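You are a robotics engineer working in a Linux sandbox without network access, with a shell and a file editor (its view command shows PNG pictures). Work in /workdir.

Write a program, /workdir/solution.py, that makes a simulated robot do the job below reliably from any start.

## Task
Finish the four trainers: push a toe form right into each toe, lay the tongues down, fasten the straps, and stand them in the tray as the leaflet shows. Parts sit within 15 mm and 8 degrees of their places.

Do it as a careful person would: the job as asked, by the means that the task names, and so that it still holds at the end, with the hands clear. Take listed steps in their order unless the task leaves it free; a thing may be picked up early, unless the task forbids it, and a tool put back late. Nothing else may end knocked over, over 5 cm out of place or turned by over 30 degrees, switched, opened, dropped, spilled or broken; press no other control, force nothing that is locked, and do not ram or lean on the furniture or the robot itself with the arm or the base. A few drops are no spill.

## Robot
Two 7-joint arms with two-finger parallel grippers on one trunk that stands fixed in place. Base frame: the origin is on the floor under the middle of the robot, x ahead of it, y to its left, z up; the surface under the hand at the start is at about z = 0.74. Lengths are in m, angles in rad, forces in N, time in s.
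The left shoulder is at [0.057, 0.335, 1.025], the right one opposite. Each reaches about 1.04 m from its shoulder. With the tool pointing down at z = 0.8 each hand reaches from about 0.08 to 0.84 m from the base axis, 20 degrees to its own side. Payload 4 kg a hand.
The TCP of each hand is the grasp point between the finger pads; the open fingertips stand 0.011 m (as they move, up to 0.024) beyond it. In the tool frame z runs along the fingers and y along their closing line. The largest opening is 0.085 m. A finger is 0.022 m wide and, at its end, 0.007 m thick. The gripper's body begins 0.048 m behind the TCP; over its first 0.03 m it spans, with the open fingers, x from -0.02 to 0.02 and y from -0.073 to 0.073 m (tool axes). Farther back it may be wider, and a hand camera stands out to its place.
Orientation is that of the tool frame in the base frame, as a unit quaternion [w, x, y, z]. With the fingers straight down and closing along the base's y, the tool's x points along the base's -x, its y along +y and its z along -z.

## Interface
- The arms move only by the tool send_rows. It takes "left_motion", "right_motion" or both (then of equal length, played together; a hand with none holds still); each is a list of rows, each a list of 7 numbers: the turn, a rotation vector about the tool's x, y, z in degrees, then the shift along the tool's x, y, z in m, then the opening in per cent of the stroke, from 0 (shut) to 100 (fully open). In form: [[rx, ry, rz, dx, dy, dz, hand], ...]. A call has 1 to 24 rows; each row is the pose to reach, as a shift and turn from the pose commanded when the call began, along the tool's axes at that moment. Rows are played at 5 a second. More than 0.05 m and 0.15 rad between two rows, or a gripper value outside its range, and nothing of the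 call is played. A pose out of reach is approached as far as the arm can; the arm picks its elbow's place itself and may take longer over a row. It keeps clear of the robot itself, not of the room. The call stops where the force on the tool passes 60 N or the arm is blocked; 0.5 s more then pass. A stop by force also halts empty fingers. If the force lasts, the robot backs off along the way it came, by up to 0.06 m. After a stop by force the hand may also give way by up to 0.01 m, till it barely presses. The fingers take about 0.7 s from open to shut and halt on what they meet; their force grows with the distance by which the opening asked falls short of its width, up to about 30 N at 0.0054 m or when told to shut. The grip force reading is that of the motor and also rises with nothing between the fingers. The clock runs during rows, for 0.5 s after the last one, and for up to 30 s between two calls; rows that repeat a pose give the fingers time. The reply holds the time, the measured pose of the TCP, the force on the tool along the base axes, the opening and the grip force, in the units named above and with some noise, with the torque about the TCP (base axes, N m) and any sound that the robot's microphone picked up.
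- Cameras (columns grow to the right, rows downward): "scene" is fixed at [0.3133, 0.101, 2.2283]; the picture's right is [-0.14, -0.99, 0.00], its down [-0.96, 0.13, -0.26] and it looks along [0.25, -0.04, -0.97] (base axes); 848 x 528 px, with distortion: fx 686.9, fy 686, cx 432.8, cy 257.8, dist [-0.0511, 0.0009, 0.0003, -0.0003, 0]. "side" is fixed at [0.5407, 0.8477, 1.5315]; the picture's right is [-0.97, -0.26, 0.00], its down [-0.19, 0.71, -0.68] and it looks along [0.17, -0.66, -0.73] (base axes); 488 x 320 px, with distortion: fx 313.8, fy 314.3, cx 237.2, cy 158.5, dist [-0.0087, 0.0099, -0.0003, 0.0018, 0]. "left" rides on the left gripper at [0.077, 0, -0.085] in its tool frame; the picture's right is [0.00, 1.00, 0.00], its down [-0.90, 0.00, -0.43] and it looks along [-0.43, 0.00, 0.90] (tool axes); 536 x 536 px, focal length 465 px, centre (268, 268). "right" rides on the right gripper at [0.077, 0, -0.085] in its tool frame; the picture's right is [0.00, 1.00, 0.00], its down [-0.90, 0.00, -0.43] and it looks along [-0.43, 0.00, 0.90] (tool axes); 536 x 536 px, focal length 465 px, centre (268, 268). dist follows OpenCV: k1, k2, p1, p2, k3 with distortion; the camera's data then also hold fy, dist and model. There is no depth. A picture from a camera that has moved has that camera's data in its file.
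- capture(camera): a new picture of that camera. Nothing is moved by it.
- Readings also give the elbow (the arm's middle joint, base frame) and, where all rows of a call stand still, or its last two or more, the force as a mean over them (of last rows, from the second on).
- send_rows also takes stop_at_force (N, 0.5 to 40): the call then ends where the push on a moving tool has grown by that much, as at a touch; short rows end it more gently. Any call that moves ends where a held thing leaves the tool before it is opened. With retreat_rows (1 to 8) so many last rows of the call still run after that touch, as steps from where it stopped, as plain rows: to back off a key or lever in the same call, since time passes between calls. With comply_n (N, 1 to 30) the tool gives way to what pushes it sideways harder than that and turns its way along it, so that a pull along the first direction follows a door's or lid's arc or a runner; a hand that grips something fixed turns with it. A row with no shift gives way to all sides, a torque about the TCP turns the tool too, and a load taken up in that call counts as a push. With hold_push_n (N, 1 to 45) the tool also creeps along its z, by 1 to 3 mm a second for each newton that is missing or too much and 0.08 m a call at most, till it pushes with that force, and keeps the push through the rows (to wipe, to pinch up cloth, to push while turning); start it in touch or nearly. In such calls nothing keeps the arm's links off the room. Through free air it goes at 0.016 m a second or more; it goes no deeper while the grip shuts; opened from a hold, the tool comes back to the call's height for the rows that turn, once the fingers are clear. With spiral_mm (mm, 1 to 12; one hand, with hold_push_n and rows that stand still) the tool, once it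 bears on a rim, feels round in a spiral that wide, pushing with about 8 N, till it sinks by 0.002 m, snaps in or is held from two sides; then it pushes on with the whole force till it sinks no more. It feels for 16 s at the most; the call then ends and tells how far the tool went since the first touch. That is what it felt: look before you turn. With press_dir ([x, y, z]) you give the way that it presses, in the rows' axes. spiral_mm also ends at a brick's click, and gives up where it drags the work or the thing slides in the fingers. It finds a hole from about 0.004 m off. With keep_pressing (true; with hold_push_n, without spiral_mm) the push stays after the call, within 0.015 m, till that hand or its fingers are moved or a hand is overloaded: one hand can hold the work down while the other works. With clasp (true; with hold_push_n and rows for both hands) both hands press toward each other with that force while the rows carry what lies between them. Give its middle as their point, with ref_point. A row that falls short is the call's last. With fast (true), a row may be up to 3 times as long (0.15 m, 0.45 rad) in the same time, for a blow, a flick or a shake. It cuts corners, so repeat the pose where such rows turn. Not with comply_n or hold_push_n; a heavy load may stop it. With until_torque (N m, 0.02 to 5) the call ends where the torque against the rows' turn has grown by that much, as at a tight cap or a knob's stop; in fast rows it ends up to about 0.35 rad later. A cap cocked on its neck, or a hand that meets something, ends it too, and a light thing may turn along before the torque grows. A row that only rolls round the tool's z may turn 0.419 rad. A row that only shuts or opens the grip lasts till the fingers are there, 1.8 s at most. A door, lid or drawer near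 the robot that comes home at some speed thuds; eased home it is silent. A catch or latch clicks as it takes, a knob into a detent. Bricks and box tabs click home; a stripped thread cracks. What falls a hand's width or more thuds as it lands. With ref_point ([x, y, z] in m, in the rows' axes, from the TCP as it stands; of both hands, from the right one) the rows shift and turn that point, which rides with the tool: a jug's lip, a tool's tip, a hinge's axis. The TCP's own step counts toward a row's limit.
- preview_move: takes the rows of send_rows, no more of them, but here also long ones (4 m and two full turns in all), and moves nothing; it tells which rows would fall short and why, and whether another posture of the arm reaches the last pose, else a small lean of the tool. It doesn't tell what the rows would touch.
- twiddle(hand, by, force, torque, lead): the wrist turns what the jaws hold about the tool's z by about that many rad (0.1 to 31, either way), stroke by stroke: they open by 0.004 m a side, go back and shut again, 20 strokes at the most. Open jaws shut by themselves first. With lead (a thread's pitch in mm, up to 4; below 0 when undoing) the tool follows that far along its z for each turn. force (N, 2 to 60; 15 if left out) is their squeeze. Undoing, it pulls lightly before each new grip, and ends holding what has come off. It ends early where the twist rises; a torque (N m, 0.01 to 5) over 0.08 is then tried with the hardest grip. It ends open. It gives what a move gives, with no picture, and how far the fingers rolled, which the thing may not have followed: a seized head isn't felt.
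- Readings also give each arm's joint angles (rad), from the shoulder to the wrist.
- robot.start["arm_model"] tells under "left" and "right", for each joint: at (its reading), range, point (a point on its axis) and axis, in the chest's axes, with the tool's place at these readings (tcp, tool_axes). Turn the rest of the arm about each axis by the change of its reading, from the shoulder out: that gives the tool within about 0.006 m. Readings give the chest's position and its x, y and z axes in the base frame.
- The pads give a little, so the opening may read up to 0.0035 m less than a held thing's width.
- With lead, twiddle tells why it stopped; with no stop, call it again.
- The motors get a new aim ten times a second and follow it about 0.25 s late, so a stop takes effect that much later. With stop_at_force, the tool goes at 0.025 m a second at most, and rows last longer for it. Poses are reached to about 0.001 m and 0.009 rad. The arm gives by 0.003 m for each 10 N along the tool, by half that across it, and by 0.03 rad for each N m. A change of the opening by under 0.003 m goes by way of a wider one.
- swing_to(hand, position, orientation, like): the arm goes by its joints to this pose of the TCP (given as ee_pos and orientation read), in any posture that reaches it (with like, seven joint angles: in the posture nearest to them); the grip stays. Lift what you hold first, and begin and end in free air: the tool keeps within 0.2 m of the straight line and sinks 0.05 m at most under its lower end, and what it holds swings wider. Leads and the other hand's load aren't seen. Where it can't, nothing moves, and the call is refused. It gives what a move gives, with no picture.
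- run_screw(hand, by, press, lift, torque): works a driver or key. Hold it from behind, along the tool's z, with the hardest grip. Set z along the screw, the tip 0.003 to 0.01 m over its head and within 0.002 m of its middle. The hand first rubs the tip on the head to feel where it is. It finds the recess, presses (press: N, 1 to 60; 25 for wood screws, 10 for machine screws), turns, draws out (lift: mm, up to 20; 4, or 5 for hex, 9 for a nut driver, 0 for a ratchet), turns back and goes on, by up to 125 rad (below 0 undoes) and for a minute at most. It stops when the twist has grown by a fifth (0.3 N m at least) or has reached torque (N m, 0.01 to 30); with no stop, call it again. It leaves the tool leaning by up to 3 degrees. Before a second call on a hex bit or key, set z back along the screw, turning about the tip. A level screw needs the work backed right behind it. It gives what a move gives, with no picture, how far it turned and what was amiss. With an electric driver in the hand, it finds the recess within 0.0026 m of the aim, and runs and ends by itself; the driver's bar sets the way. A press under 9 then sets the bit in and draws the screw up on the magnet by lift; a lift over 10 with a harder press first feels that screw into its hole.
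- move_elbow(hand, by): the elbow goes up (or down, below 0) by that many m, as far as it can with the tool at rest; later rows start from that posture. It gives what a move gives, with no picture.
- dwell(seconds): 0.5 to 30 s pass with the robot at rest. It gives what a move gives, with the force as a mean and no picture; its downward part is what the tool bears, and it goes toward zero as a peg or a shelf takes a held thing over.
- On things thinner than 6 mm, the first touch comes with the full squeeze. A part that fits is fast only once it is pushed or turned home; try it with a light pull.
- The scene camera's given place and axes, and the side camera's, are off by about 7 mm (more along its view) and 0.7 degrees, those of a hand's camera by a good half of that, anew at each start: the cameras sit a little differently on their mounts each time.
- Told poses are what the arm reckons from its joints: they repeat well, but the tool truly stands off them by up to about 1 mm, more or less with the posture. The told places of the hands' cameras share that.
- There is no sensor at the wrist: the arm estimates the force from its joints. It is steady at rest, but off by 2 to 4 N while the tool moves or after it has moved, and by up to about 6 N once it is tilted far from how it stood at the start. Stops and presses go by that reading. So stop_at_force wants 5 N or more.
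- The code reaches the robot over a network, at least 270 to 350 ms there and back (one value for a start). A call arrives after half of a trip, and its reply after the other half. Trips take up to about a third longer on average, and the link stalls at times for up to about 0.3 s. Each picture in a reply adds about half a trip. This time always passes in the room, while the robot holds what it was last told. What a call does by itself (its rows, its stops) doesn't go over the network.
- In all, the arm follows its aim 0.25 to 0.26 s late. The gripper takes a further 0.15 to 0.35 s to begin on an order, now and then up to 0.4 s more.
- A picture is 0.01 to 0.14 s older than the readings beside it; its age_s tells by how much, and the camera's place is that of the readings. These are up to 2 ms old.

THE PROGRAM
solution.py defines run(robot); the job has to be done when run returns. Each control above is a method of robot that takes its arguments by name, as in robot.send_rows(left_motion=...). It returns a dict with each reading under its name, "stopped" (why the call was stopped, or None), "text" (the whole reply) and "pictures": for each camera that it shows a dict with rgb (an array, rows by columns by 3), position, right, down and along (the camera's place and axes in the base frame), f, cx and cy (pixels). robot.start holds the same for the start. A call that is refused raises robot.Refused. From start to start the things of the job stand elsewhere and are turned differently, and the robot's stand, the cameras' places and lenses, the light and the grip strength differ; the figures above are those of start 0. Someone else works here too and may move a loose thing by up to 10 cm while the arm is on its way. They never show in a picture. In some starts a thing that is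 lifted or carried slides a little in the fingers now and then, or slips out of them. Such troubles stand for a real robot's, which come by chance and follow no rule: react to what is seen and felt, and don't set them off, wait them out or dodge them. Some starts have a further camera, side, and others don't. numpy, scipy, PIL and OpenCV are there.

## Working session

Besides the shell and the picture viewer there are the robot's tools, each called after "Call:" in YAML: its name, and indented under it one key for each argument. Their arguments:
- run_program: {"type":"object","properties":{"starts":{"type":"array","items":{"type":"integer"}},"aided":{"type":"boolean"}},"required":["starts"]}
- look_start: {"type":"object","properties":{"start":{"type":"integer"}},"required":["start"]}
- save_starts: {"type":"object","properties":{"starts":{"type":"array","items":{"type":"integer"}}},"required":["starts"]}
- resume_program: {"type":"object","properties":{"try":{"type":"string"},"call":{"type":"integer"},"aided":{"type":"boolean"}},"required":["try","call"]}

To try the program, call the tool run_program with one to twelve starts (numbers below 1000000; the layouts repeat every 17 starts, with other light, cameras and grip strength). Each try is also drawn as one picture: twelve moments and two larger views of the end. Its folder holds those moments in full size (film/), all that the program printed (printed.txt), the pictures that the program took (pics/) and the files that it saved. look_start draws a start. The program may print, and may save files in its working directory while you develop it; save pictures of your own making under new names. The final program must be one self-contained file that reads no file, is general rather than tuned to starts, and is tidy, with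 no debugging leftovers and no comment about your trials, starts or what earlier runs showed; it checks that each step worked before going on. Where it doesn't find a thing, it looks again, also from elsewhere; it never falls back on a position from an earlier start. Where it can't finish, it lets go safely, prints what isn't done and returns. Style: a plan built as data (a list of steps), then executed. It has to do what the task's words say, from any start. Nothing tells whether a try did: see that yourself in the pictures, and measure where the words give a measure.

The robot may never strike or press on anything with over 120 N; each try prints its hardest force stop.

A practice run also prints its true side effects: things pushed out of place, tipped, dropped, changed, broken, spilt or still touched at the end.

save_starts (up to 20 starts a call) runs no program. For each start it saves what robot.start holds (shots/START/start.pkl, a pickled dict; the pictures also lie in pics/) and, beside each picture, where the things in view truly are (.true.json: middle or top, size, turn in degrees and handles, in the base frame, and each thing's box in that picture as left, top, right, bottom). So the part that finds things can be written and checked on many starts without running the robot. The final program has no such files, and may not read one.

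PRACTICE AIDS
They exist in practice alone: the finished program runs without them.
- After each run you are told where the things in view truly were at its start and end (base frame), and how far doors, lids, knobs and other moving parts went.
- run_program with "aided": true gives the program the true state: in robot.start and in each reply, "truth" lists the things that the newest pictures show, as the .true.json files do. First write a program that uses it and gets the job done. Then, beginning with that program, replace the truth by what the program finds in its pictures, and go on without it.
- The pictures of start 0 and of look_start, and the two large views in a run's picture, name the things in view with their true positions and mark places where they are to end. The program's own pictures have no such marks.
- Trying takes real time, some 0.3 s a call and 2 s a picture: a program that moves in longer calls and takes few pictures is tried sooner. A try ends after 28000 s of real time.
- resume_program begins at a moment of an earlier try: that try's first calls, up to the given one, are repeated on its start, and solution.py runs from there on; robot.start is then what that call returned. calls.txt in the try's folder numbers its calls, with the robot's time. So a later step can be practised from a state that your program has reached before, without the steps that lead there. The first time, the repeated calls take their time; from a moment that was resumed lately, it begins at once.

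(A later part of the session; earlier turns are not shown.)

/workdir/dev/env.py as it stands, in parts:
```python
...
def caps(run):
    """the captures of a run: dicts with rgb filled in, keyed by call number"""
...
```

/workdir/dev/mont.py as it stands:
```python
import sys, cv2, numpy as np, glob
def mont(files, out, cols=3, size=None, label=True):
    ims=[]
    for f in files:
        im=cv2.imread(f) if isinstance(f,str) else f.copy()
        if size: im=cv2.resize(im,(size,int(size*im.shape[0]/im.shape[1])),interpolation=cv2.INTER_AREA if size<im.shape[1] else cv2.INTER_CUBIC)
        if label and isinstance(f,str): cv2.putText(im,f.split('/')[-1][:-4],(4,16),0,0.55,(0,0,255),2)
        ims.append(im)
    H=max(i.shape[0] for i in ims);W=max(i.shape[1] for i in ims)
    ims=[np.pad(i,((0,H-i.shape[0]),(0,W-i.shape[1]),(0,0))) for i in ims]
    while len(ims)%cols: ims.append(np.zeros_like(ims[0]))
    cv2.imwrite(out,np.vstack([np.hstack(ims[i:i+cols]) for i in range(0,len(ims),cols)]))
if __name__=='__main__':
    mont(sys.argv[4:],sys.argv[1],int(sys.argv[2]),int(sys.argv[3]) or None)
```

```bash
cd /workdir && sed -n 291,570p src/8_*.py
```

```text
                    or not (push := planner.best(nudges(hand, form, spot, trail)))):
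                continue
            spent, reached[cell] = spent + push.cost / 2, first or push
            grips = list(itertools.takewhile(bool, (
                planner.best(picks(hand, replace(form, pose=frame), carry_grips(form))) for frame in trail[:-3:-1])))
            if grips:
                outlook = sum(grip.cost for grip in grips) / 3 + 4 * (2 - len(grips))
                heapq.heappush(queue, (spent + outlook, next(numbers), reached[cell], None))
            branch(trail[-1], spent + 1, reached[cell])
        firsts = [first for *_, first, slide in sorted(queue) if not slide]
        return next(iter(firsts or reached.values()), None)

    def nudge_form(self, form, chosen):
        hand, (hover, down, push, away, leave) = self.begin(chosen, "get at a toe form")
        hand.must_move(hover)
        self.glance(hand, form)
        hand.must_move(down, 0.005, touch=8)
        if hand.move(push, 0.005, touch=8):
            form.pose = chosen.purpose
            hand.must_move(away, 0.012)
            hand.must_move(leave)

    def free_spots(self, planner, near):
        """Places in the tray with room for a form to settle, the nearest first."""
        tray = self.bench.tray
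        away = 180 * round(heading(tray.pose) / 180)
        spots = [tray.bay(bay) @ level(0, 0, away) @ level(x, 0, yaw) for bay in range(4)
                 for x in (0.04, 0) for yaw in (0, 15, -15, 30, -30)]
        return sorted((spot for spot in spots if planner.room_for(Form(spot).cloud()) > 0.006),
                      key=lambda spot: apart(spot, near)[0] + 2 * apart(spot, tray.pose)[0])

    def plan_flips(self, planner, form):
        """Ways to set an upturned form down on its nose, so that it settles the right way up."""
        flips = planner.ranked(
            replace(option, cost=option.cost + number / 10)
            for number, spot in enumerate(self.free_spots(planner, form.pose))
            for hand in self.hands for grip in FLIP_GRIPS
            for option in set_downs(hand, grip, replace(form, pose=spot @ ON_NOSE @ inverse(UPTURN))))
        return require(list(itertools.islice(flips, 12)), "turn a toe form over")

    def extract_form(self, shoe, x):
        """Take a form that has rolled over out of a shoe and lay it in the tray."""
        pinch, planner = require(self.best(extractions, shoe, x), f"reach into the {shoe}"), self.bench.planner()
        hand, grip = pinch.hand, pinch.purpose
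        lying = pose(mm(0, 0, 36), turn("y", 22)) @ ON_SIDE
        downs = planner.ranked(option for spot in self.free_spots(planner, shoe.pose)[:8]
                               for option in set_downs(hand, grip, Form(spot @ lying)))
        chosen = require(next(filter(None, (planner.linked(pinch, down) for down in downs)), None),
                         f"take a toe form out of the {shoe}")
        self.move_form(Form(None), chosen, shoe)

    def handiest_form(self, ways_in):
        hand = ways_in[0].hand

        def effort(form):
            planner = self.bench.planner(form)
            if self.plan_delivery(planner, form, ways_in):
                return self.tries[form] - 6
            if self.bench.tray.holds(form.pose[:3, 3]):
                return self.tries[form] - 4
            pick = planner.best(picks(hand, form, carry_grips(form)))
            other_side = abs(form.pose[1, 3] - hand.arm.shoulder[1]) > 0.35
            return self.tries[form] / 3 + (pick.cost / 4 if pick else 2) + 5 * other_side

        if self.bench.lacks_forms():
            self.bench.forms.append(stray := Form(self.bench.tray.pose))
            self.bench.missing.add(stray)
            self.search(stray)
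        if not self.bench.forms:
            raise DeadEnd("no toe form is left on the table")
        return min(self.bench.forms, key=effort)

    def put_form_in(self, shoe):
        """Lead a form into the shoe; first push or turn it till it can be gripped from behind."""
        def plan_ways_in():
            return list(filter(None, (self.best(insertions, shoe, grip) for grip in LEAD_GRIPS)))

        first_ways = require(plan_ways_in(), f"reach into the {shoe}")
        for _ in range(10):
            form = self.handiest_form(first_ways)
            self.tries[form] += 1
            self.look_at(form)
            planner = self.bench.planner(form)
            ways = self.plan_flips(planner, form) if form.upturned else plan_ways_in()
            lies_free = planner.room_for(form.cloud()) > 0.001
            delivery = lies_free and self.plan_delivery(planner, form, ways)
            if delivery and not form.upturned:
                return self.insert_form(form, shoe, delivery)
            if move := delivery or self.plan_staging(planner, form, ways or first_ways):
                self.move_form(form, move)
                self.make_room(shoe)
            elif not self.clear_space(form):
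                self.nudge_form(form, self.plan_nudge(planner, form))
        raise Setback("got no toe form into the hand")

    def work_fork(self, hand, legs):
        for leg in legs:
            hand.set_gap(leg.gap)
            hand.move(leg.goals, *((0.008, None) if leg in legs[-2:] else (0.005, 12)))
        self.rise(hand)

    def ease_form(self, shoe, family):
        chosen = self.best(family, shoe)
        hand = self.begin(chosen, f"reach into the {shoe}")[0]
        self.glance(hand, shoe)
        self.work_fork(hand, chosen.legs)

    # Work on a shoe

    def stroke(self, shoe, family, force, *details):
        chosen = self.best(family, shoe, *details)
        hand, (lead, stroke, away, _) = self.begin(chosen, f"work on the {shoe}")
        hand.must_move(lead)
        self.glance(hand, shoe)
        hand.move(stroke, 0.005, touch=force)
        if math.dist(hand.pose[:3, 3], stroke[-1][:3, 3]) < 0.015:
            hand.set_gap(chosen.legs[2].gap)
            hand.set_gap(chosen.legs[1].gap)
            hand.must_move(away, 0.02)
        self.rise(hand)
        return chosen

    def fill(self, shoe):
        """Bring the form one stage on, by another means if the last one gained nothing."""
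        self.make_room(shoe)
        seat, before = shoe.seat, self.seats.get(shoe)
        stalled = seat and before and seat.lie == before.lie and (
            seat.shortfall >= before.shortfall - 4)
        self.seats[shoe], self.tries[shoe] = seat, self.tries[shoe] + 1 if stalled else 0
        if not seat:
            return self.put_form_in(shoe)
        push = partial(self.stroke, shoe, form_pushes, 12, seat)
        press = partial(self.stroke, shoe, form_presses, 9, seat)
        edge = partial(self.stroke, shoe, heel_strokes, 9)
        ease, tip, steer = (partial(self.ease_form, shoe, family)
                            for family in (form_easings, form_tippings, form_steerings))
        extracts = [partial(self.extract_form, shoe, x) for x in (-45, -38, -54, -62)]
        if seat.lie != "flat":
            means = {"perched": [ease, ease, extracts[0]], "standing": [tip, ease, tip, push],
                     "rolled": extracts}[seat.lie]
        elif seat.shortfall > 55 or seat.shortfall > 46 and abs(seat.skew) > 9.5:
            means = [edge, edge, push]
        elif seat.shortfall > 46:
            means = [push, edge]
        elif seat.shortfall < 11 and abs(seat.skew) >= 7:
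            means = [steer, steer, push]
        else:
            means = [press, push] if 4.5 < seat.shortfall < 15 else [push, press]
        return means[self.tries[shoe] % len(means)]()

    def lay_tongue(self, shoe):
        self.make_room(shoe)
        self.bench.fruitless.append(self.stroke(shoe, tongue_strokes, 7))
        shoe.tongue_down = True

    def fasten_strap(self, shoe):
        self.make_room(shoe)
        self.bench.fruitless.append(self.stroke(shoe, strap_strokes, 9))
        shoe.strapped = True

    # Moving shoes

    def move_shoe(self, shoe, chosen):
        hand, (hover, down, lift, way, lower, away, leave) = self.begin(chosen, f"move the {shoe}")
        grip = chosen.purpose[0]
        hand.must_move(hover)
        self.glance(hand, shoe)
        hand.must_move(down, 0.005, touch=12)
        hand.take(shoe, grip)
        for goals, step in ((lift, 0.012), (way + lower[:1], 0.03)):
            hand.feel_hold()
            hand.must_move(goals, step)
        hand.feel_hold()
        hand.move([shifted(lower[-1], z=-0.002)], 0.005, touch=7)
        self.let_go(hand)
        hand.must_move(away[1:], 0.012)
        hand.must_move(leave)

    def work_cost(self, planner, shoe):
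        """The cost of the work that is left to do on a shoe where it stands."""
        families = [] if shoe.seat else [insertions]
        families += [] if shoe.filled else [heel_strokes, form_pushes, form_presses]
        families += [] if shoe.tongue_down else [tongue_strokes]
        families += [] if shoe.strapped else [
            lambda hand, at: strap_strokes(hand, replace(at, tongue_down=True))]
        families += [lambda hand, at: shoe_moves(hand, replace(at, tongue_down=True, strapped=True),
                                                 at.pose, SHOE_GRIPS, [0.04])]
        worst = 0
        for family in families:
            chosen = planner.best(option for hand in self.hands for option in family(hand, shoe))
            if not chosen:
                return math.inf
            worst = max(worst, chosen.cost)
        return worst

    def shift_shoe(self, planner, shoe, cost_at, farthest=60):
        """Slide a shoe to the least costly place nearby. False if there is none."""
        def best_move(there, grips, heights):
            return planner.best(option for hand in self.hands
                                for option in shoe_moves(hand, shoe, there.pose, grips, heights))

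        yaw = heading(shoe.pose)
        changes = sorted((math.hypot(x, y, straighten * yaw) / 40, x, y, straighten)
                         for x in range(-200, farthest + 1, 20) for y in range(-90, 91, 15)
                         for straighten in (0, 0.5, 1))
        moves = []
        for cost, x, y, straighten in changes:
            there = replace(shoe, pose=level(*(shoe.pose[:2, 3] + mm(x, y)), yaw * (1 - straighten),
                                             TABLE_Z))
            if not self.bench.table.bears(there.cloud()) or planner.room_for(there.cloud()) < 0.006:
                continue
            cost += cost_at(there)
            if math.isfinite(cost):
                move = best_move(there, SHOE_GRIPS, (0.008, 0.04)) or best_move(there, COLLAR_GRIPS, (0,))
                moves += [replace(move, cost=cost + move.cost)] if move else []
            if len(moves) == 15:
                break
        if moves:
            self.move_shoe(shoe, cheapest(moves))
            self.look_at(shoe)
        return bool(moves)

    def make_room(self, shoe):
        """Shift a shoe if the work cannot be done where it stands."""
        planner = self.bench.planner(shoe)
        if math.isinf(self.work_cost(planner, shoe)):
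            require(self.shift_shoe(planner, shoe, partial(self.work_cost, planner)),
                    f"make room round the {shoe}")

    def clear_space(self, form):
        """Shift a shoe that a form has fallen close beside. False if there is none to shift."""
        def hindrance(shoe):
            return math.inf if form.crowds(shoe.pose) else 0

        for shoe in sorted(self.bench.shoes, key=lambda shoe: apart(shoe.pose, form.pose)[0]):
            if hindrance(shoe):
                self.look_at(shoe)
                if self.shift_shoe(self.bench.planner(shoe, form), shoe, hindrance, 200):
                    return True
        return False

    def bay_of(self, shoe):
        return self.bench.tray.bay(BAY_ORDER.index((shoe.colour, shoe.side)))

    def stands_in_bay(self, shoe):
        distance, angle = apart(shoe.pose, self.bay_of(shoe))
        return distance < 0.008 and angle < 4

    def plan_carry(self, planner, shoe):
        """The move into the shoe's bay, or into another bay from which that one can be reached."""
        def move(start, end):
            return planner.best(option for hand in self.hands for option in shoe_moves(
                hand, replace(shoe, pose=start), end, SHOE_GRIPS, (0.05, 0.13, 0.19)))

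        goal = self.bay_of(shoe)
        stops = [self.bench.tray.bay(bay) @ level(0, 0, yaw) for bay in range(4) for yaw in (0, 180)]
        return move(shoe.pose, goal) or cheapest(
            replace(first, cost=first.cost + second.cost) for stop in stops
            if planner.room_for(replace(shoe, pose=shifted(stop, z=0.03)).cloud()) > 0
            and (first := move(shoe.pose, stop)) and (second := move(stop, goal)))

    def put_in_tray(self, shoe):
        def onward_cost(there):
            return getattr(self.plan_carry(planner, there), "cost", math.inf)

        self.look_at(self.bench.tray)
        if any(form.crowds(self.bay_of(shoe)) for form in self.bench.forms):
            raise DeadEnd("a toe form lies in the way")
        planner = self.bench.planner(shoe)
        if chosen := self.plan_carry(planner, shoe):
            self.move_shoe(shoe, chosen)
        elif not self.shift_shoe(planner, shoe, onward_cost):
            raise DeadEnd("found no way to the bay")
```

```bash
cd /workdir; cat dev/log.py; cat dev/x6.py; cat dev/ins.py
```

```text
# ======================= development logging (not part of the solution) =======================
import pickle as _pk, copy as _cp, time as _tm, traceback as _tb, sys as _sys
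class _Spy:
    def __init__(s, r): s.r = r; s.start = r.start; s.Refused = r.Refused; s.n = 0; s.t = 0; s.truth = []; s.prev = {}; s.worker = None; s.hold = (None,); s.setbacks = 0
    def __getattr__(s, name):
        f = getattr(s.r, name)
        def call(**kw):
            s.n += 1
            try: rep = f(**kw)
            except s.r.Refused as e:
                print(f'   #{s.n} REFUSED {name} {e}'); raise
            s.t = rep.get('t', s.t)
            if rep.get('truth'): s.truth = rep['truth']; s.watch()
            odd = [l for l in rep['text'].split('\n') if l and not l.startswith(('left_', 'right_', 'chest', 't:', 'stops so')) and 'joints allow' not in l]
            if name != 'capture' and (odd or rep['stopped']):
                h = kw.get('hand') or ('left' if 'left_motion' in kw else 'right')
                print(f'   #{s.n} {name}', ' | '.join(odd)[:260], rep[h + '_contact_force'])
            if name != 'capture' and s.worker and s.truth and hasattr(s.worker, 'bench'):
                try: s.detail(name, kw, rep)
                except Exception as e: print('LOG', repr(e))
            if name == 'capture':
                w = s.worker; h = [h for h in w.hands if h.side == kw['camera']][0]
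                stack = [f.name for f in _tb.extract_stack()][::-1]
                tag = '<'.join(n for n in stack[1:stack.index('run')] if n not in ('capture', 'picture', 'call', 'show', 'wrapper', '<listcomp>', '<genexpr>'))
                dump = lambda t: (type(t).__name__, {k: v for k, v in vars(t).items() if k != 'seat'})
                _pk.dump(dict(tag=tag, t=s.t, shot={k: v for k, v in rep['pictures'][h.side].items() if k != 'rgb'}, side=h.side, mount=h.mount, gap=h.gap, load=dump(h.load) if h.load else None, things=[dump(t) for t in w.bench.things()], truth=s.truth), open(f'cap_{s.n:03d}.pkl', 'wb'))
            return rep
        return call
    def detail(s, name, kw, rep):
        side = kw.get('hand') or ('left' if 'left_motion' in kw else 'right'); h = [h for h in s.worker.hands if h.side == side][0]
        w, x, y, z = rep[side + '_orientation']; T = pose(rep[side + '_ee_pos'], Rotation.from_quat((x, y, z, w)).as_matrix())
        stack = [f for f in _tb.extract_stack() if hasattr(Worker, f.name) or f.name == '_run']
        out = f'#{s.n} t{s.t:.0f} {stack[-1].name}:{stack[-1].lineno} {side[0]} {np.round(T[:3,3],3)} g{1000*rep[side + "_finger_gap"]:.1f} F{rep[side + "_contact_force"]}'
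        near = sorted((t for t in s.truth if 'yaw' in t and t['name'] != 'pair tray'), key=lambda t: math.dist(t['centre'], T[:3, 3]))
        if h.load:
            want = 'toe form' if isinstance(h.load, Form) else str(h.load); P = T @ h.load.pose
            t = [t for t in near if t['name'] == want]
            if t:
                t = t[0]; off = np.round(1000 * carry(inverse(P), t['centre']) - (0, 0, 20 if want == 'toe form' else 53)); tilt = t['tilt'] - math.degrees(math.acos(min(1, P[2, 2])))
                out += f' inhand {off} dtilt {tilt:.0f} dyaw {wrapped(t["yaw"] + 90 - heading(P)):.0f}'
                key = np.r_[off, tilt / 2]
                if s.hold[0] is not h.load: s.hold = (h.load, np.zeros(4))
                if np.abs(key - s.hold[1]).max() > 4: print('      INHAND', out); s.hold = (h.load, key)
        shoe = [t for t in near if t['name'].endswith('trainer')]
        if shoe and math.dist(shoe[0]['centre'], T[:3, 3]) < 0.16:
            k = [k for k in s.worker.bench.shoes if str(k) == shoe[0]['name']]
            if k: out += ' | ' + s.about(k[0])
        open('detail.txt', 'a').write(out + '\n')
    def watch(s):
        k = 0
        for t in s.truth:
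            if 'yaw' not in t: continue
            key = t['name']
            if key == 'toe form':
                key += str(k); k += 1
                if sum(u['name'] == 'toe form' for u in s.truth) < 4: continue
            p = np.array(t['centre']); q = s.prev.get(key); s.prev[key] = p
            if q is not None and np.linalg.norm(p - q) > 0.006 and q[2] < 0.80 and p[2] < 0.80 and not any(h.load and math.dist(h.pose[:3, 3], q) < 0.07 for h in s.worker.hands):
                print(f'      #{s.n} TRUE MOVE {key} {q} -> {p} yaw {t["yaw"]} tilt {t["tilt"]}')
    def about(s, thing):
        name = {'form': 'toe form', 'tray': 'pair tray'}.get(str(thing), str(thing))
        out = f'{thing} ({thing.pose[0,3]:.3f},{thing.pose[1,3]:.3f},{heading(thing.pose):.0f})'
        ts = [t for t in s.truth if t['name'] == name]
        if not ts: return out
        t = min(ts, key=lambda t: math.dist(t['centre'][:2], thing.pose[:2, 3])); T = level(*t['centre'][:2], t['yaw'] + 90, 0.74)
        out += ' err(%.1f,%.1f,%.1f) z%.3f tilt%s' % (*(thing.pose[:2, 3] - T[:2, 3]) * 1000, wrapped(heading(thing.pose) - heading(T)), t['foot_top_z'][0], t['tilt'])
        if isinstance(thing, Shoe):
            out += ' T/S ' + str([k['now'] for part in ('tongue', 'strap') for k in s.truth if k['name'] == name[:-7] + part])
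            for f in s.truth:
                if f['name'] == 'toe form' and math.dist(f['centre'], t['centre']) < 0.075:
                    out += f" form {np.round(carry(inverse(T), f['centre']) * 1000)} t{f['tilt']} y{wrapped(f['yaw'] - t['yaw']):.0f}"
        return out
def _wrap(name, spy):
    f = getattr(Worker, name)
    def show(a):
        if isinstance(a, Motion):
            R = a.legs[0].goals[-1]; g = a.purpose[0] if isinstance(a.purpose, tuple) else a.purpose
            pred = f' -> ({g[0,3]:.3f},{g[1,3]:.3f},{heading(g):.0f})' if isinstance(g, np.ndarray) else ''
            return pred + f'[{a.hand.side} cost {a.cost:.1f} at {np.round(R[:3,3],3)} yaw {heading(R):.0f} tilt {math.degrees(math.acos(-R[2,2])):.0f} roll {math.degrees(math.asin(R[2,1])):.0f}]'
        return getattr(a, 'side', None) if isinstance(a, Hand) else getattr(a, '__name__', str(a))
    def wrapper(self, *a, **k):
        if name not in ('look_at', 'inspect'): print(f'#{spy.n} t{spy.t:.0f} {name}', *[show(x) for x in a if not isinstance(x, np.ndarray)])
        r = f(self, *a, **k)
        if name == 'look_at': print(f'  #{spy.n} saw', spy.about(a[0]))
        if name == 'inspect': print('       state', *(('None', 0) if not a[0].seat else (a[0].seat.lie, 0) if a[0].seat.lie != 'flat' else (a[0].seat.shortfall, a[0].seat.skew)), int(a[0].tongue_down), int(a[0].strapped))
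        if name == 'recover':
            spy.setbacks = spy.setbacks + 1
            if spy.setbacks > 24: raise RuntimeError('too many setbacks')
        return r
    setattr(Worker, name, wrapper)
_run = run
def run(robot):
    spy = _Spy(robot); init = Worker.__init__
    def spied(self, r): spy.worker = self; init(self, r)
    Worker.__init__ = spied
    for n in ('look_at', 'inspect', 'move_form', 'insert_form', 'put_back', 'nudge_form', 'put_form_in', 'stroke', 'ease_form', 'move_shoe', 'search', 'recover', 'read_label', 'right_shoe', 'extract_form'):
        if hasattr(Worker, n): _wrap(n, spy)
    try: _run(spy)
    except Exception: print(_tb.format_exc())
    print('END', spy.n, 'calls', spy.t, 's; cpu', round(_tm.process_time()))
    print('\n' * 2490)


# ================= experiment: recoveries of the real program after deliberate releases and skews =================
import random as _rd
def _run(spy):
    W = Worker(spy); B = W.bench; W.survey(); rng = _rd.Random(int(1e6 * B.tray.pose[0, 3])); budget = [4]
    must = Hand.must_move
    def must_move(hand, goals, step=0.03, touch=None):
        if step == 0.041 and isinstance(hand.load, Form) and budget[0] and not hand.load.upturned and hand.grip.width != 0.03:
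            F = goals[-1] @ hand.load.pose
            if rng.random() < (0.7 if F[2, 2] < 0.8 else 0.15):
                budget[0] -= 1; path = subdivided(hand.asked_pose, goals, step)
                k = rng.randrange(max(4, int(0.4 * len(path))), len(path) - 1); hand.move(path[:k - 3], step); part = (path + [path[-1]] * 3)[k - 3:k + 3]
                rows = [np.r_[Rotation.from_matrix(c[:3, :3]).as_rotvec(degrees=True), c[:3, 3], 53 if i < 1 else 70].tolist() for i, c in enumerate(inverse(hand.asked_pose) @ np.array(part))]
                hand.read(spy.send_rows(**{hand.side + '_motion': rows})); hand.asked_pose = hand.pose
                hand.read(spy.send_rows(**{hand.side + '_motion': [[0] * 6 + [70]] * 4})); hand.asked_pose = hand.pose
                print('INJECTED', k, len(path), [(t['centre'], t['tilt']) for t in spy.truth if t['name'] == 'toe form' and math.dist(t['centre'][:2], hand.pose[:2, 3]) < 0.2])
                raise Setback('released on purpose')
        return must(hand, goals, step, touch)
    Hand.must_move = must_move
    def skew(shoe, side):
        def at(x, y, z): return (x, y, z, aim(0, 8, 0.8 * y))
        fam = lambda hand, s: [strokes(hand, s, s, 0, [at(-32, 0, 125)], [at(-32, 0, 54), at(-25, 0, 54), at(-7, 0, 54), at(-7, 21 * side, 54), at(-26, 21 * side, 54)], [at(-32, 0, 54), at(-32, 0, 125)], (0.021, 0.021))]
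        hand, (lead, stroke, away, _) = W.begin(W.best(fam, shoe), 'steer'); hand.must_move(lead)
        for g in stroke: hand.move([g], 0.005, touch=10)
        hand.move(away, 0.01); W.rise(hand); print('SKEWED')
    for n, step in enumerate(make_plan(W)[:4]):
        if not carry_out(W, step): print('not done', step.words)
        elif n in (1, 2):
            with suppress(Setback): skew(step.shoe, rng.choice((1, -1)))
            if not carry_out(W, step): print('not done', step.words)
"""states of the form through each insertion"""
import sys,re,glob
for d in sorted(sum((glob.glob(f'/workdir/runs/{r}_start*') for r in sys.argv[1:]),[])):
    try: L=open(d+'/detail.txt').read().split('\n')
    except OSError: continue
    i=0
    while i<len(L):
        if ' insert_form:' in L[i]:
            j=i; o=[]
            while j<len(L) and (' insert_form:' in L[j] or ' work_fork:' in L[j]):
                m=re.search(r' form \[(.*?)\] t(\d+) y(-?\d+)',L[j]); s=','.join(x.rstrip('.') for x in m.group(1).split())+f't{m.group(2)}y{m.group(3)}' if m else '-'
                if not o or o[-1]!=s: o.append(s)
                j+=1
            e=re.search(r'\| (\w)\w+ (\w).*?(err\(.*?\))',L[min(i+1,j-1)]); h=re.search(r'inhand \[(.*?)\] dtilt (\S+) dyaw (\S+)',L[i])
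            print(d[-12:].replace('_start','_'),L[i].split()[0],L[i].split()[3],e and e.group(1)+e.group(2)+e.group(3)[3:],h and ','.join(x.rstrip('.') for x in h.group(1).split())+'/'+h.group(2)+'/'+h.group(3),' '.join(x for x in o if x!='-'))
            i=j
        i+=1
```

```bash
cd /workdir && python3 dev/ins.py 034 035 | cut -c1-230
```

```text
034_124 #64 r gl(0.8,0.4,-0.5) 1,0,0/-0/-0 -16,1,99t47y-1 -16,1,99t47y0 -14,1,96t43y2 -5,1,56t16y-1 -4,1,56t17y-1
034_124 #110 l br(1.4,0.5,-0.6) -0,0,-0/-0/-1 -15,0,100t48y0 -15,-1,100t48y0 -14,1,97t45y0 -4,-1,55t16y0 -3,-1,55t16y0
034_124 #183 r gr(-0.2,0.7,-0.3) 2,0,-0/0/0 -15,0,98t47y1 -15,-1,96t46y0 -9,-1,57t18y1
034_124 #295 l bl(0.7,0.2,0.4) 1,0,-1/-0/-0 -16,0,99t46y0 -16,1,97t43y0 -2,0,77t49y0 -6,5,49t16y2
034_128 #58 l br(-1.4,0.1,-0.3) 2,-0,0/0/0 -46,-2,74t96y-88 -47,-2,73t94y-85 -47,-2,72t94y-85 -47,-4,71t98y-91 -45,-2,72t93y-84
034_128 #387 r gl(0.1,-0.7,0.7) 1,-0,1/0/0 -16,-1,98t48y0 -16,0,98t48y0 -15,1,97t45y1 -8,0,57t17y-1 -8,0,57t18y-1 -7,0,57t18y-1
034_128 #460 l bl(-0.7,-0.9,-0.3) 2,-0,0/-0/-0 
034_128 #502 l bl(-1.9,-0.0,-0.2) 3,-0,0/-0/0 -16,0,97t47y0 -17,1,98t47y0 -15,1,96t44y1 -10,1,57t16y0 -9,1,57t17y0
034_128 #592 r gr(0.2,-0.8,-0.3) 3,1,0/-0/0 
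034_129 #82 l br(-0.4,-0.0,0.6) -1,1,-1/0/-1 -17,-1,100t46y0 -2,-1,75t45y-1 -13,-0,58t19y1 -13,-0,58t20y1
034_129 #163 r gl(1.2,-0.9,0.2) 2,0,0/0/-0 -15,1,99t48y0 -14,0,98t48y1 -1,0,74t38y0 -12,2,57t18y1 -12,2,57t19y1
034_129 #315 r gr(1.2,-0.7,0.5) 2,0,-0/-0/-0 -16,0,98t47y1 -16,-1,98t48y1 -16,-1,98t48y0 -2,-1,74t37y0 -11,-3,58t19y-2
034_129 #414 l bl(-0.2,0.2,-0.0) -1,0,-0/-0/-0 -17,0,100t46y0 -18,1,100t46y0 -17,1,100t46y2 -14,7,51t17y1 -12,7,50t17y2
034_131 #85 r gl(1.5,-0.9,0.5) 1,1,0/-0/1 
034_131 #369 l br(0.5,-0.2,0.5) 4,-1,-2/-2/-1 -15,-1,96t45y0 -10,-3,57t17y0 -9,-3,57t18y0
034_134 #104 r gl(-0.1,0.9,-0.2) 1,-0,2/-0/0 -15,0,100t48y0 -15,1,100t48y0 -1,1,71t39y0 -11,1,58t18y0 -11,1,58t19y0
034_134 #167 l br(-0.0,0.5,-0.3) 0,1,-0/-0/-0 -17,0,100t47y0 -17,-1,100t47y0 -16,-1,99t46y0 -1,-1,73t42y-1 -2,-2,54t15y-1
034_134 #260 l bl(0.6,-0.4,0.3) 2,1,-1/-0/-0 -15,-0,97t46y1 -15,1,97t46y1 -15,1,95t43y0 -8,1,57t18y-1
034_134 #404 r gr(-0.8,0.8,0.2) 1,-0,-0/-0/0 -17,0,98t46y0 -16,-1,98t46y0 -16,-1,98t46y-1 -1,-1,74t42y-1 -12,-1,58t18y-1 -11,-2,57t19y-1
034_136 #147 l br(0.8,-0.6,-0.1) -1,1,-1/-0/1 -17,-0,100t46y0 -17,-1,100t46y0 -16,-1,100t45y-1 -1,-1,73t41y-1 -10,-1,57t18y0 -10,-1,57t19y0
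034_136 #215 r gl(2.2,-0.6,0.4) 1,0,-0/-0/-1 -14,0,98t50y0 -14,1,98t50y0 -13,1,98t49y1 0,1,73t40y1 -6,1,56t16y0 -6,1,56t17y0
034_136 #279 l bl(0.8,-0.5,-0.8) -0,1,-1/-0/-0 -17,0,99t46y-1 -17,1,99t46y-1 -17,1,99t46y0 -5,0,78t52y-1 -8,2,57t17y-1 -8,2,56t18y-1
034_136 #450 r gr(1.4,0.6,-0.2) 1,-1,-0/-0/-0 -15,0,99t47y0 -15,0,99t47y-1 0,-1,73t40y-1 -9,-1,57t18y0
034_137 #53 l br(-1.5,0.7,-0.1) 1,-0,-1/-0/0 -17,-0,99t46y1 -18,-1,99t46y1 -16,-1,98t42y1 -4,2,75t45y6 -17,4,51t19y1
034_137 #123 r gl(1.2,-0.3,0.0) 0,-0,-1/0/-0 -16,0,99t46y0 -16,1,99t46y0 -14,1,96t43y2 -2,1,77t49y0 -10,7,50t16y4
034_137 #264 r gr(-0.0,-0.9,0.1) 1,-1,0/0/-1 -16,-1,99t46y-1 -2,1,75t45y3 -8,-2,56t17y-3
034_137 #394 l bl(-1.0,-0.1,-0.6) 1,0,-0/0/0 -17,0,99t46y0 -17,1,99t46y0 -15,1,96t43y0 -8,1,57t17y-1 -8,1,57t18y-1 -7,1,57t18y-1
034_139 #69 l br(-0.1,1.4,0.2) 1,-0,-0/-0/1 -15,-1,99t47y1 -15,-1,98t47y0 -12,-2,58t19y1
034_139 #132 r gl(-0.0,-0.7,-0.2) -0,-1,-0/-0/1 -16,0,99t46y0 -17,-0,99t46y1 -16,0,99t46y1 -0,1,74t42y1 -8,1,57t17y-1 -8,1,57t18y-1
034_139 #191 l bl(1.2,-0.3,-0.2) 0,0,-1/-0/1 -16,-1,99t46y0 -16,0,99t46y0 -16,1,99t46y1 -13,1,58t19y1 -14,2,58t19y1 -13,2,58t20y1
034_139 #250 r gr(-0.2,0.0,0.4) 1,0,0/0/-0 -16,-0,99t46y0 -6,-1,56t17y1 -5,-1,56t17y1
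034_140 #53 l br(0.9,0.8,0.4) 1,-0,0/0/1 -16,-0,98t46y0 -16,-0,98t47y0 -15,-1,97t45y0 -11,-2,58t18y0 -11,-2,57t19y0
034_140 #138 r gl(1.3,0.8,0.4) 1,0,0/-0/1 -30,6,67t104y107 -29,5,67t104y107 -30,3,67t100y101 -31,1,67t97y95 -30,3,66t101y104 -29,3,66t100y100
034_140 #259 r gl(0.6,0.8,0.1) 0,-1,0/-0/0 -16,0,99t46y1 -17,2,99t46y1 -16,1,97t45y2 -7,1,57t17y0 -7,1,56t17y0 -7,1,56t18y0
034_140 #346 r gr(0.9,0.6,-0.4) 0,-1,0/0/-0 -28,5,66t104y112 -30,3,63t111y127 -28,7,64t105y121 -25,6,66t101y112
034_140 #404 r gr(1.2,0.6,-0.4) 0,-1,0/-0/-0 -16,-0,99t47y-1 -15,-0,99t47y-1 -15,-0,98t44y-1 -2,-3,54t15y-2
034_140 #501 l bl(1.8,0.1,0.4) 1,0,-1/0/-0 -15,1,98t47y0 -14,0,97t44y0 -8,2,57t17y0 -7,2,56t18y0
035_120 #867 r gl(1.8,1.3,-0.4) -0,-0,-0/0/0 -15,1,100t47y0 -15,1,101t47y0 -3,1,76t39y0 -13,1,58t18y0 -13,1,58t19y0
035_120 #1137 r gr(2.8,1.2,0.3) 0,0,-1/0/1 -14,-0,99t52y1 -13,-0,98t52y0 -1,0,74t44y0 -17,-7,51t18y-3
035_122 #71 l br(0.5,-0.8,0.3) 1,1,0/-0/-0 -15,-1,99t57y0 -5,-0,77t44y0 -17,-0,59t21y1
035_125 #227 l br(0.3,-0.6,-0.1) 0,0,0/-0/0 -16,-1,100t56y0 -15,-1,100t56y0 -3,0,77t44y0 -30,-7,52t18y-1
035_125 #637 r gl(0.5,0.4,0.3) -0,0,0/-0/-0 -16,1,100t53y0 -15,1,100t53y0 -15,1,100t53y1 -2,1,77t43y0 -8,1,57t18y0
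035_125 #764 r gr(1.0,-0.0,-0.4) 0,0,-1/-0/-0 -15,0,100t58y0 -15,-1,100t59y-1 -15,-1,99t58y-2 -8,-1,77t45y-1 -24,-7,51t19y-1
035_126 #215 r gl(1.4,-0.5,-0.4) 0,0,3/0/0 -14,0,101t49y0 -14,1,101t49y0 -13,1,100t49y-1 -7,1,57t17y-1 -8,1,56t17y-1 -7,1,56t18y-1
035_126 #296 l br(-0.5,0.7,-0.3) 2,0,-0/-0/-1 -16,0,99t58y0 -16,0,99t59y0 -15,0,99t58y0 -12,0,81t51y0 -1,-1,77t48y0
035_126 #449 r gr(3.2,-0.5,-0.0) 3,1,1/0/-1 -11,0,98t56y0 -3,-1,78t43y0 -18,-2,60t20y0
035_126 #582 l bl(-0.0,0.5,0.4) 2,-1,-0/-0/-0 -15,0,98t60y0 -16,0,98t60y0 -15,0,98t60y1 -10,-0,80t56y1 -2,1,77t48y0
035_129 #94 l br(-0.4,-0.7,0.5) 1,1,-1/-0/-0 -17,1,98t53y1 -17,-1,99t53y0 -17,-1,98t53y0 -3,-0,76t42y0 -20,-8,51t19y-3
035_129 #445 r gl(1.7,0.5,0.7) -1,1,0/0/-1 -15,1,100t49y0 -15,2,100t49y0 -14,1,100t48y2 -2,1,75t40y2 -11,2,57t18y0 -10,2,57t19y0
035_129 #600 r gr(2.4,-0.1,0.1) -1,0,-0/-0/-0 -15,0,100t53y0 -15,-1,100t53y0 -14,-1,100t53y-1 -2,-0,76t44y-1 -25,-6,52t19y-2 -26,-6,51t19y-2
035_129 #709 l bl(-0.4,-0.1,-0.6) 0,1,1/-0/-1 -15,1,100t49y-1 -15,1,100t49y1 -1,2,75t41y1 -8,2,57t17y-1 -8,2,57t18y-1
035_132 #149 l br(2.2,0.0,-0.1) 0,-1,-1/-0/0 -14,-1,99t50y0 -1,-1,73t41y-1 -7,-2,56t17y-1
035_132 #367 r gl(-0.5,1.7,0.8) 1,0,-0/-0/0 -16,1,99t51y1 2,1,71t38y0 -8,1,57t17y0 -8,1,57t18y0
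035_132 #456 r gr(-0.6,0.8,0.7) 1,-0,-1/-0/0 -17,1,98t71y1 -17,-0,98t71y1 -16,-0,97t71y0 -9,-0,83t72y0
035_132 #795 l bl(1.6,-0.1,0.2) -0,-1,1/-6/-4 -14,-1,101t52y-3 -14,0,101t52y-3 -12,-1,100t52y0 0,-0,75t43y0 -9,1,57t18y1
035_137 #53 l br(-0.1,-0.2,-0.2) 0,0,-1/0/-1 -17,0,98t51y0 -18,-1,98t52y0 -16,0,96t43y2 -13,-2,58t18y-1 -13,-2,58t19y-1
035_137 #259 r gl(-0.4,1.2,0.3) 1,-1,-1/0/-0 -17,1,99t49y0 -17,2,99t49y0 -15,1,96t45y2 -7,1,57t17y0 -7,1,57t18y0 -7,1,56t18y0
035_137 #739 l bl(-0.4,-0.3,-0.5) 0,-0,-1/-0/-0 -17,0,99t51y-1 -17,1,99t51y-1 -16,1,97t50y2 -2,1,77t48y-1 -7,1,56t17y-1 -6,1,56t17y-1
035_139 #104 l br(2.0,-0.1,0.4) 0,-0,2/-0/-0 -13,-1,100t51y0 -1,-1,76t43y-1 -22,-6,51t19y-3 -23,-6,51t19y-3
035_139 #406 r gl(0.4,-0.4,-0.6) 1,0,0/-0/1 -15,0,99t54y0 -15,0,98t54y1 -2,2,76t43y1 -10,1,58t17y0 -9,2,57t19y0
```

```bash
cd /workdir && cat dev/show.py dev/env.py dev/p.sh dev/d.sh | head -70; dev/p.sh 035_start120 85 150 | cut -c1-200
```

```text
import sys; sys.path.insert(0,'/workdir/dev')
from env import *
# show.py cols size run:n,n,n run:n ...
ims=[]
for a in sys.argv[3:]:
    run,ns=a.split(':'); C=caps(run)
    for n in ns.split(','):
        im=cv2.imread(C[int(n)]['png']); cv2.putText(im,f'{run[4:]} #{n}',(5,20),0,0.7,(0,0,255),2); ims.append(cv2.resize(im,(int(sys.argv[2]),)*2,interpolation=cv2.INTER_AREA))
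c=int(sys.argv[1]); ims+=[np.zeros_like(ims[0])]*(-len(ims)%c)
cv2.imwrite('/workdir/v/show.png',np.vstack([np.hstack(ims[i:i+c]) for i in range(0,len(ims),c)]))
"""loads the parts in src/ as one module namespace, for offline tests"""
import glob,sys,pickle,json,time
sys.path.insert(0,'/workdir/dev')
exec(compile(''.join(open(f).read() for f in sorted(glob.glob('/workdir/src/*.py'))),'solution','exec'))
from mont import mont
np.set_printoptions(precision=3,suppress=True,linewidth=220)
def true_pose(t): return level(t['centre'][0],t['centre'][1],t['yaw']+90,t['foot_top_z'][0])
def overlay(P,rgb,things):
    im=rgb[:,:,::-1].copy()
    for t in things:
        if t is None: continue
        c=P.draw(t); c[c==1]=0
        e=(c!=np.roll(c,1,0))|(c!=np.roll(c,1,1)); im[e]=(0,0,255)
    return im
class FakeRobot:
    class Refused(Exception): pass
    def __init__(s,start): s.start=start
def layout(s):
    T={}
    for f in sorted(glob.glob(f'/workdir/shots/{s}/pics/*.true.json')):
        j=json.load(open(f)); j=j['things'] if isinstance(j,dict) and 'things' in j else j
        for t in j:
            if 'yaw' in t: T[(t['name'],round(t['centre'][0],2),round(t['centre'][1],2))]=t
    T=list(T.values())
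    shoes=[Shoe(true_pose(t),t['name'].split()[0],1 if 'right' in t['name'] else -1) for t in T if t['name'].endswith('trainer')]
    forms=[Form(true_pose(t)) for t in T if t['name']=='toe form']
    tray=[Tray(true_pose(t)) for t in T if 'tray' in t['name']][0]
    R=FakeRobot(pickle.load(open(f'/workdir/shots/{s}/start.pkl','rb')))
    return R,shoes,forms,tray,Table(0.486 if tray.pose[0,3]<0.675 else 0.536,-0.482,0.782)
def caps(run):
    """the captures of a run: dicts with rgb filled in, keyed by call number"""
    fs=sorted(glob.glob(f'/workdir/runs/{run}/cap_*.pkl'),key=lambda f:int(f.split('_')[-1][:-4]))
    ps=sorted((p for p in glob.glob(f'/workdir/runs/{run}/pics/*.png') if '/000_' not in p),key=lambda p:int(p.split('/')[-1].split('_')[0]))
    out={}
    for f,p in zip(fs,ps):
        d=pickle.load(open(f,'rb')); [v.pop(q,0) for k,v in d['things'] for q in ('filled','shortfall','skew','seat')]; d['png']=p; out[int(f.split('_')[-1][:-4])]=d
    assert len(fs)==len(ps),(len(fs),len(ps))
    return out
def rgb_of(d): return cv2.imread(d['png'])[:,:,::-1].copy()
def pic_of(d): return Picture(dict(d['shot'],rgb=rgb_of(d)),d['mount'],d['gap'])
def worker_at(run,n):
    d=caps(run)[n]; s=int(run.split('start')[1])%17
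    R,shoes,forms,tray,table=layout(s); W=Worker(R); B=W.bench; B.table=table
    for k,v in d['things']:
        t=globals()[k](**v)
        if k=='Shoe': B.shoes.append(t)
        elif k=='Form': B.forms.append(t)
        elif k=='Tray': B.tray=t
        else: B.leaflet=t
    return W,B,d
def desc(t): return f'{t} ({t.pose[0,3]:.3f},{t.pose[1,3]:.3f},{t.pose[2,3]:.3f},{heading(t.pose):.0f})'
#!/bin/bash
# p.sh run from to : printed lines between two call numbers
awk -v a=${2:-0} -v b=${3:-99999} '{ if (match($0,/#[0-9]+/)) n=substr($0,RSTART+1,RLENGTH-1)+0; if (n>=a&&n<=b&&NF) print }' /workdir/runs/$1/printed.txt | grep -v "^       state" | sed -E 's/ trainer//g; s/np.float64//g; s/ +/ /g; s/the force on the tool changed by as much as was asked.*got/TOUCH/; s/ z0.740 tilt0//' | cut -c1-${W:-170}
#!/bin/bash
# d.sh run from to : detail lines
awk -v a=$2 -v b=$3 '{n=substr($1,2)+0; if(n>=a&&n<=b) print}' /workdir/runs/$1/detail.txt | sed -E 's/ trainer \([^)]*\)//; s/ z0.740 tilt0//; s/ +/ /g; s/\. / /g; s/\.\]/]/g'
 #94 saw form (0.748,0.151,32) err(-0.5,-0.2,0.7) z0.745 tilt0
#94 t248 insert_form form blue right [left cost 6.5 at [0.745 0.149 0.833] yaw 32 tilt 50 roll 0]
 INHAND #102 t268 carry_form:1802 l [0.75 0.48 0.926] g59.2 F[1.8, -1.9, -1.4] inhand [ 99. -75. -71.] dtilt -6 dyaw 24
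INJECTED 13 22 [([0.805, 0.425, 0.792], 39)]
toe form in the blue right: released on purpose
#103 t269 recover
#106 t275 search form
 #111 saw blue right (0.668,0.561,41) err(0.5,0.5,-0.3) T/S [60.0, 86.2]
#111 t284 put_form_in blue right
#111 t284 search form
#141 t344 search blue left
 #145 saw form (0.909,0.248,-88) err(-0.1,0.6,-0.0)
#145 t353 nudge_form form -> (0.883,0.235,-58)[left cost 2.6 at [0.947 0.302 0.82 ] yaw -6 tilt 32 roll 0]
```

```bash
cd /workdir/dev && python3 - <<'E'
from env import *
for r,a,b in (('035_start120',104,146),('035_start122',372,390),('035_start139',325,342),('035_start122',170,200)):
    C=caps(r); print(r,[(n,C[n]['tag'][:14]) for n in C if a<=n<=b])
E
```

```text
035_start120 [(109, 'search<look_at'), (111, 'look_at<inspec'), (114, 'search<handies'), (117, 'search<handies'), (119, 'search<handies'), (121, 'search<handies'), (123, 'search<handies'), (125, 'search<handies'), (128, 'search<handies'), (130, 'search<handies'), (133, 'search<handies'), (136, 'search<handies'), (138, 'search<handies'), (141, 'search<handies'), (143, 'search<look_at'), (145, 'look_at<put_fo')]
035_start122 [(381, 'search<look_at'), (383, 'look_at<inspec'), (385, 'look_at<put_fo'), (390, 'glance<nudge_f')]
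035_start139 [(326, 'search<look_at'), (328, 'search<look_at'), (330, 'search<look_at'), (332, 'search<look_at'), (334, 'search<look_at'), (336, 'search<look_at'), (339, 'look_at<inspec'), (341, 'search<look_at')]
035_start122 [(179, 'look_at<inspec'), (181, 'look_at<inspec'), (183, 'search<look_at'), (185, 'look_at<inspec'), (187, 'search<look_at'), (189, 'look_at<inspec'), (191, 'search<look_at'), (193, 'look_at<inspec'), (195, 'search<look_at'), (197, 'look_at<inspec'), (199, 'search<look_at')]
```

```bash
cd /workdir && python3 dev/show.py 3 440 035_start120:109,111 035_start122:381,383,385,181 035_start139:326,330,339
```

```text
(no output)
```

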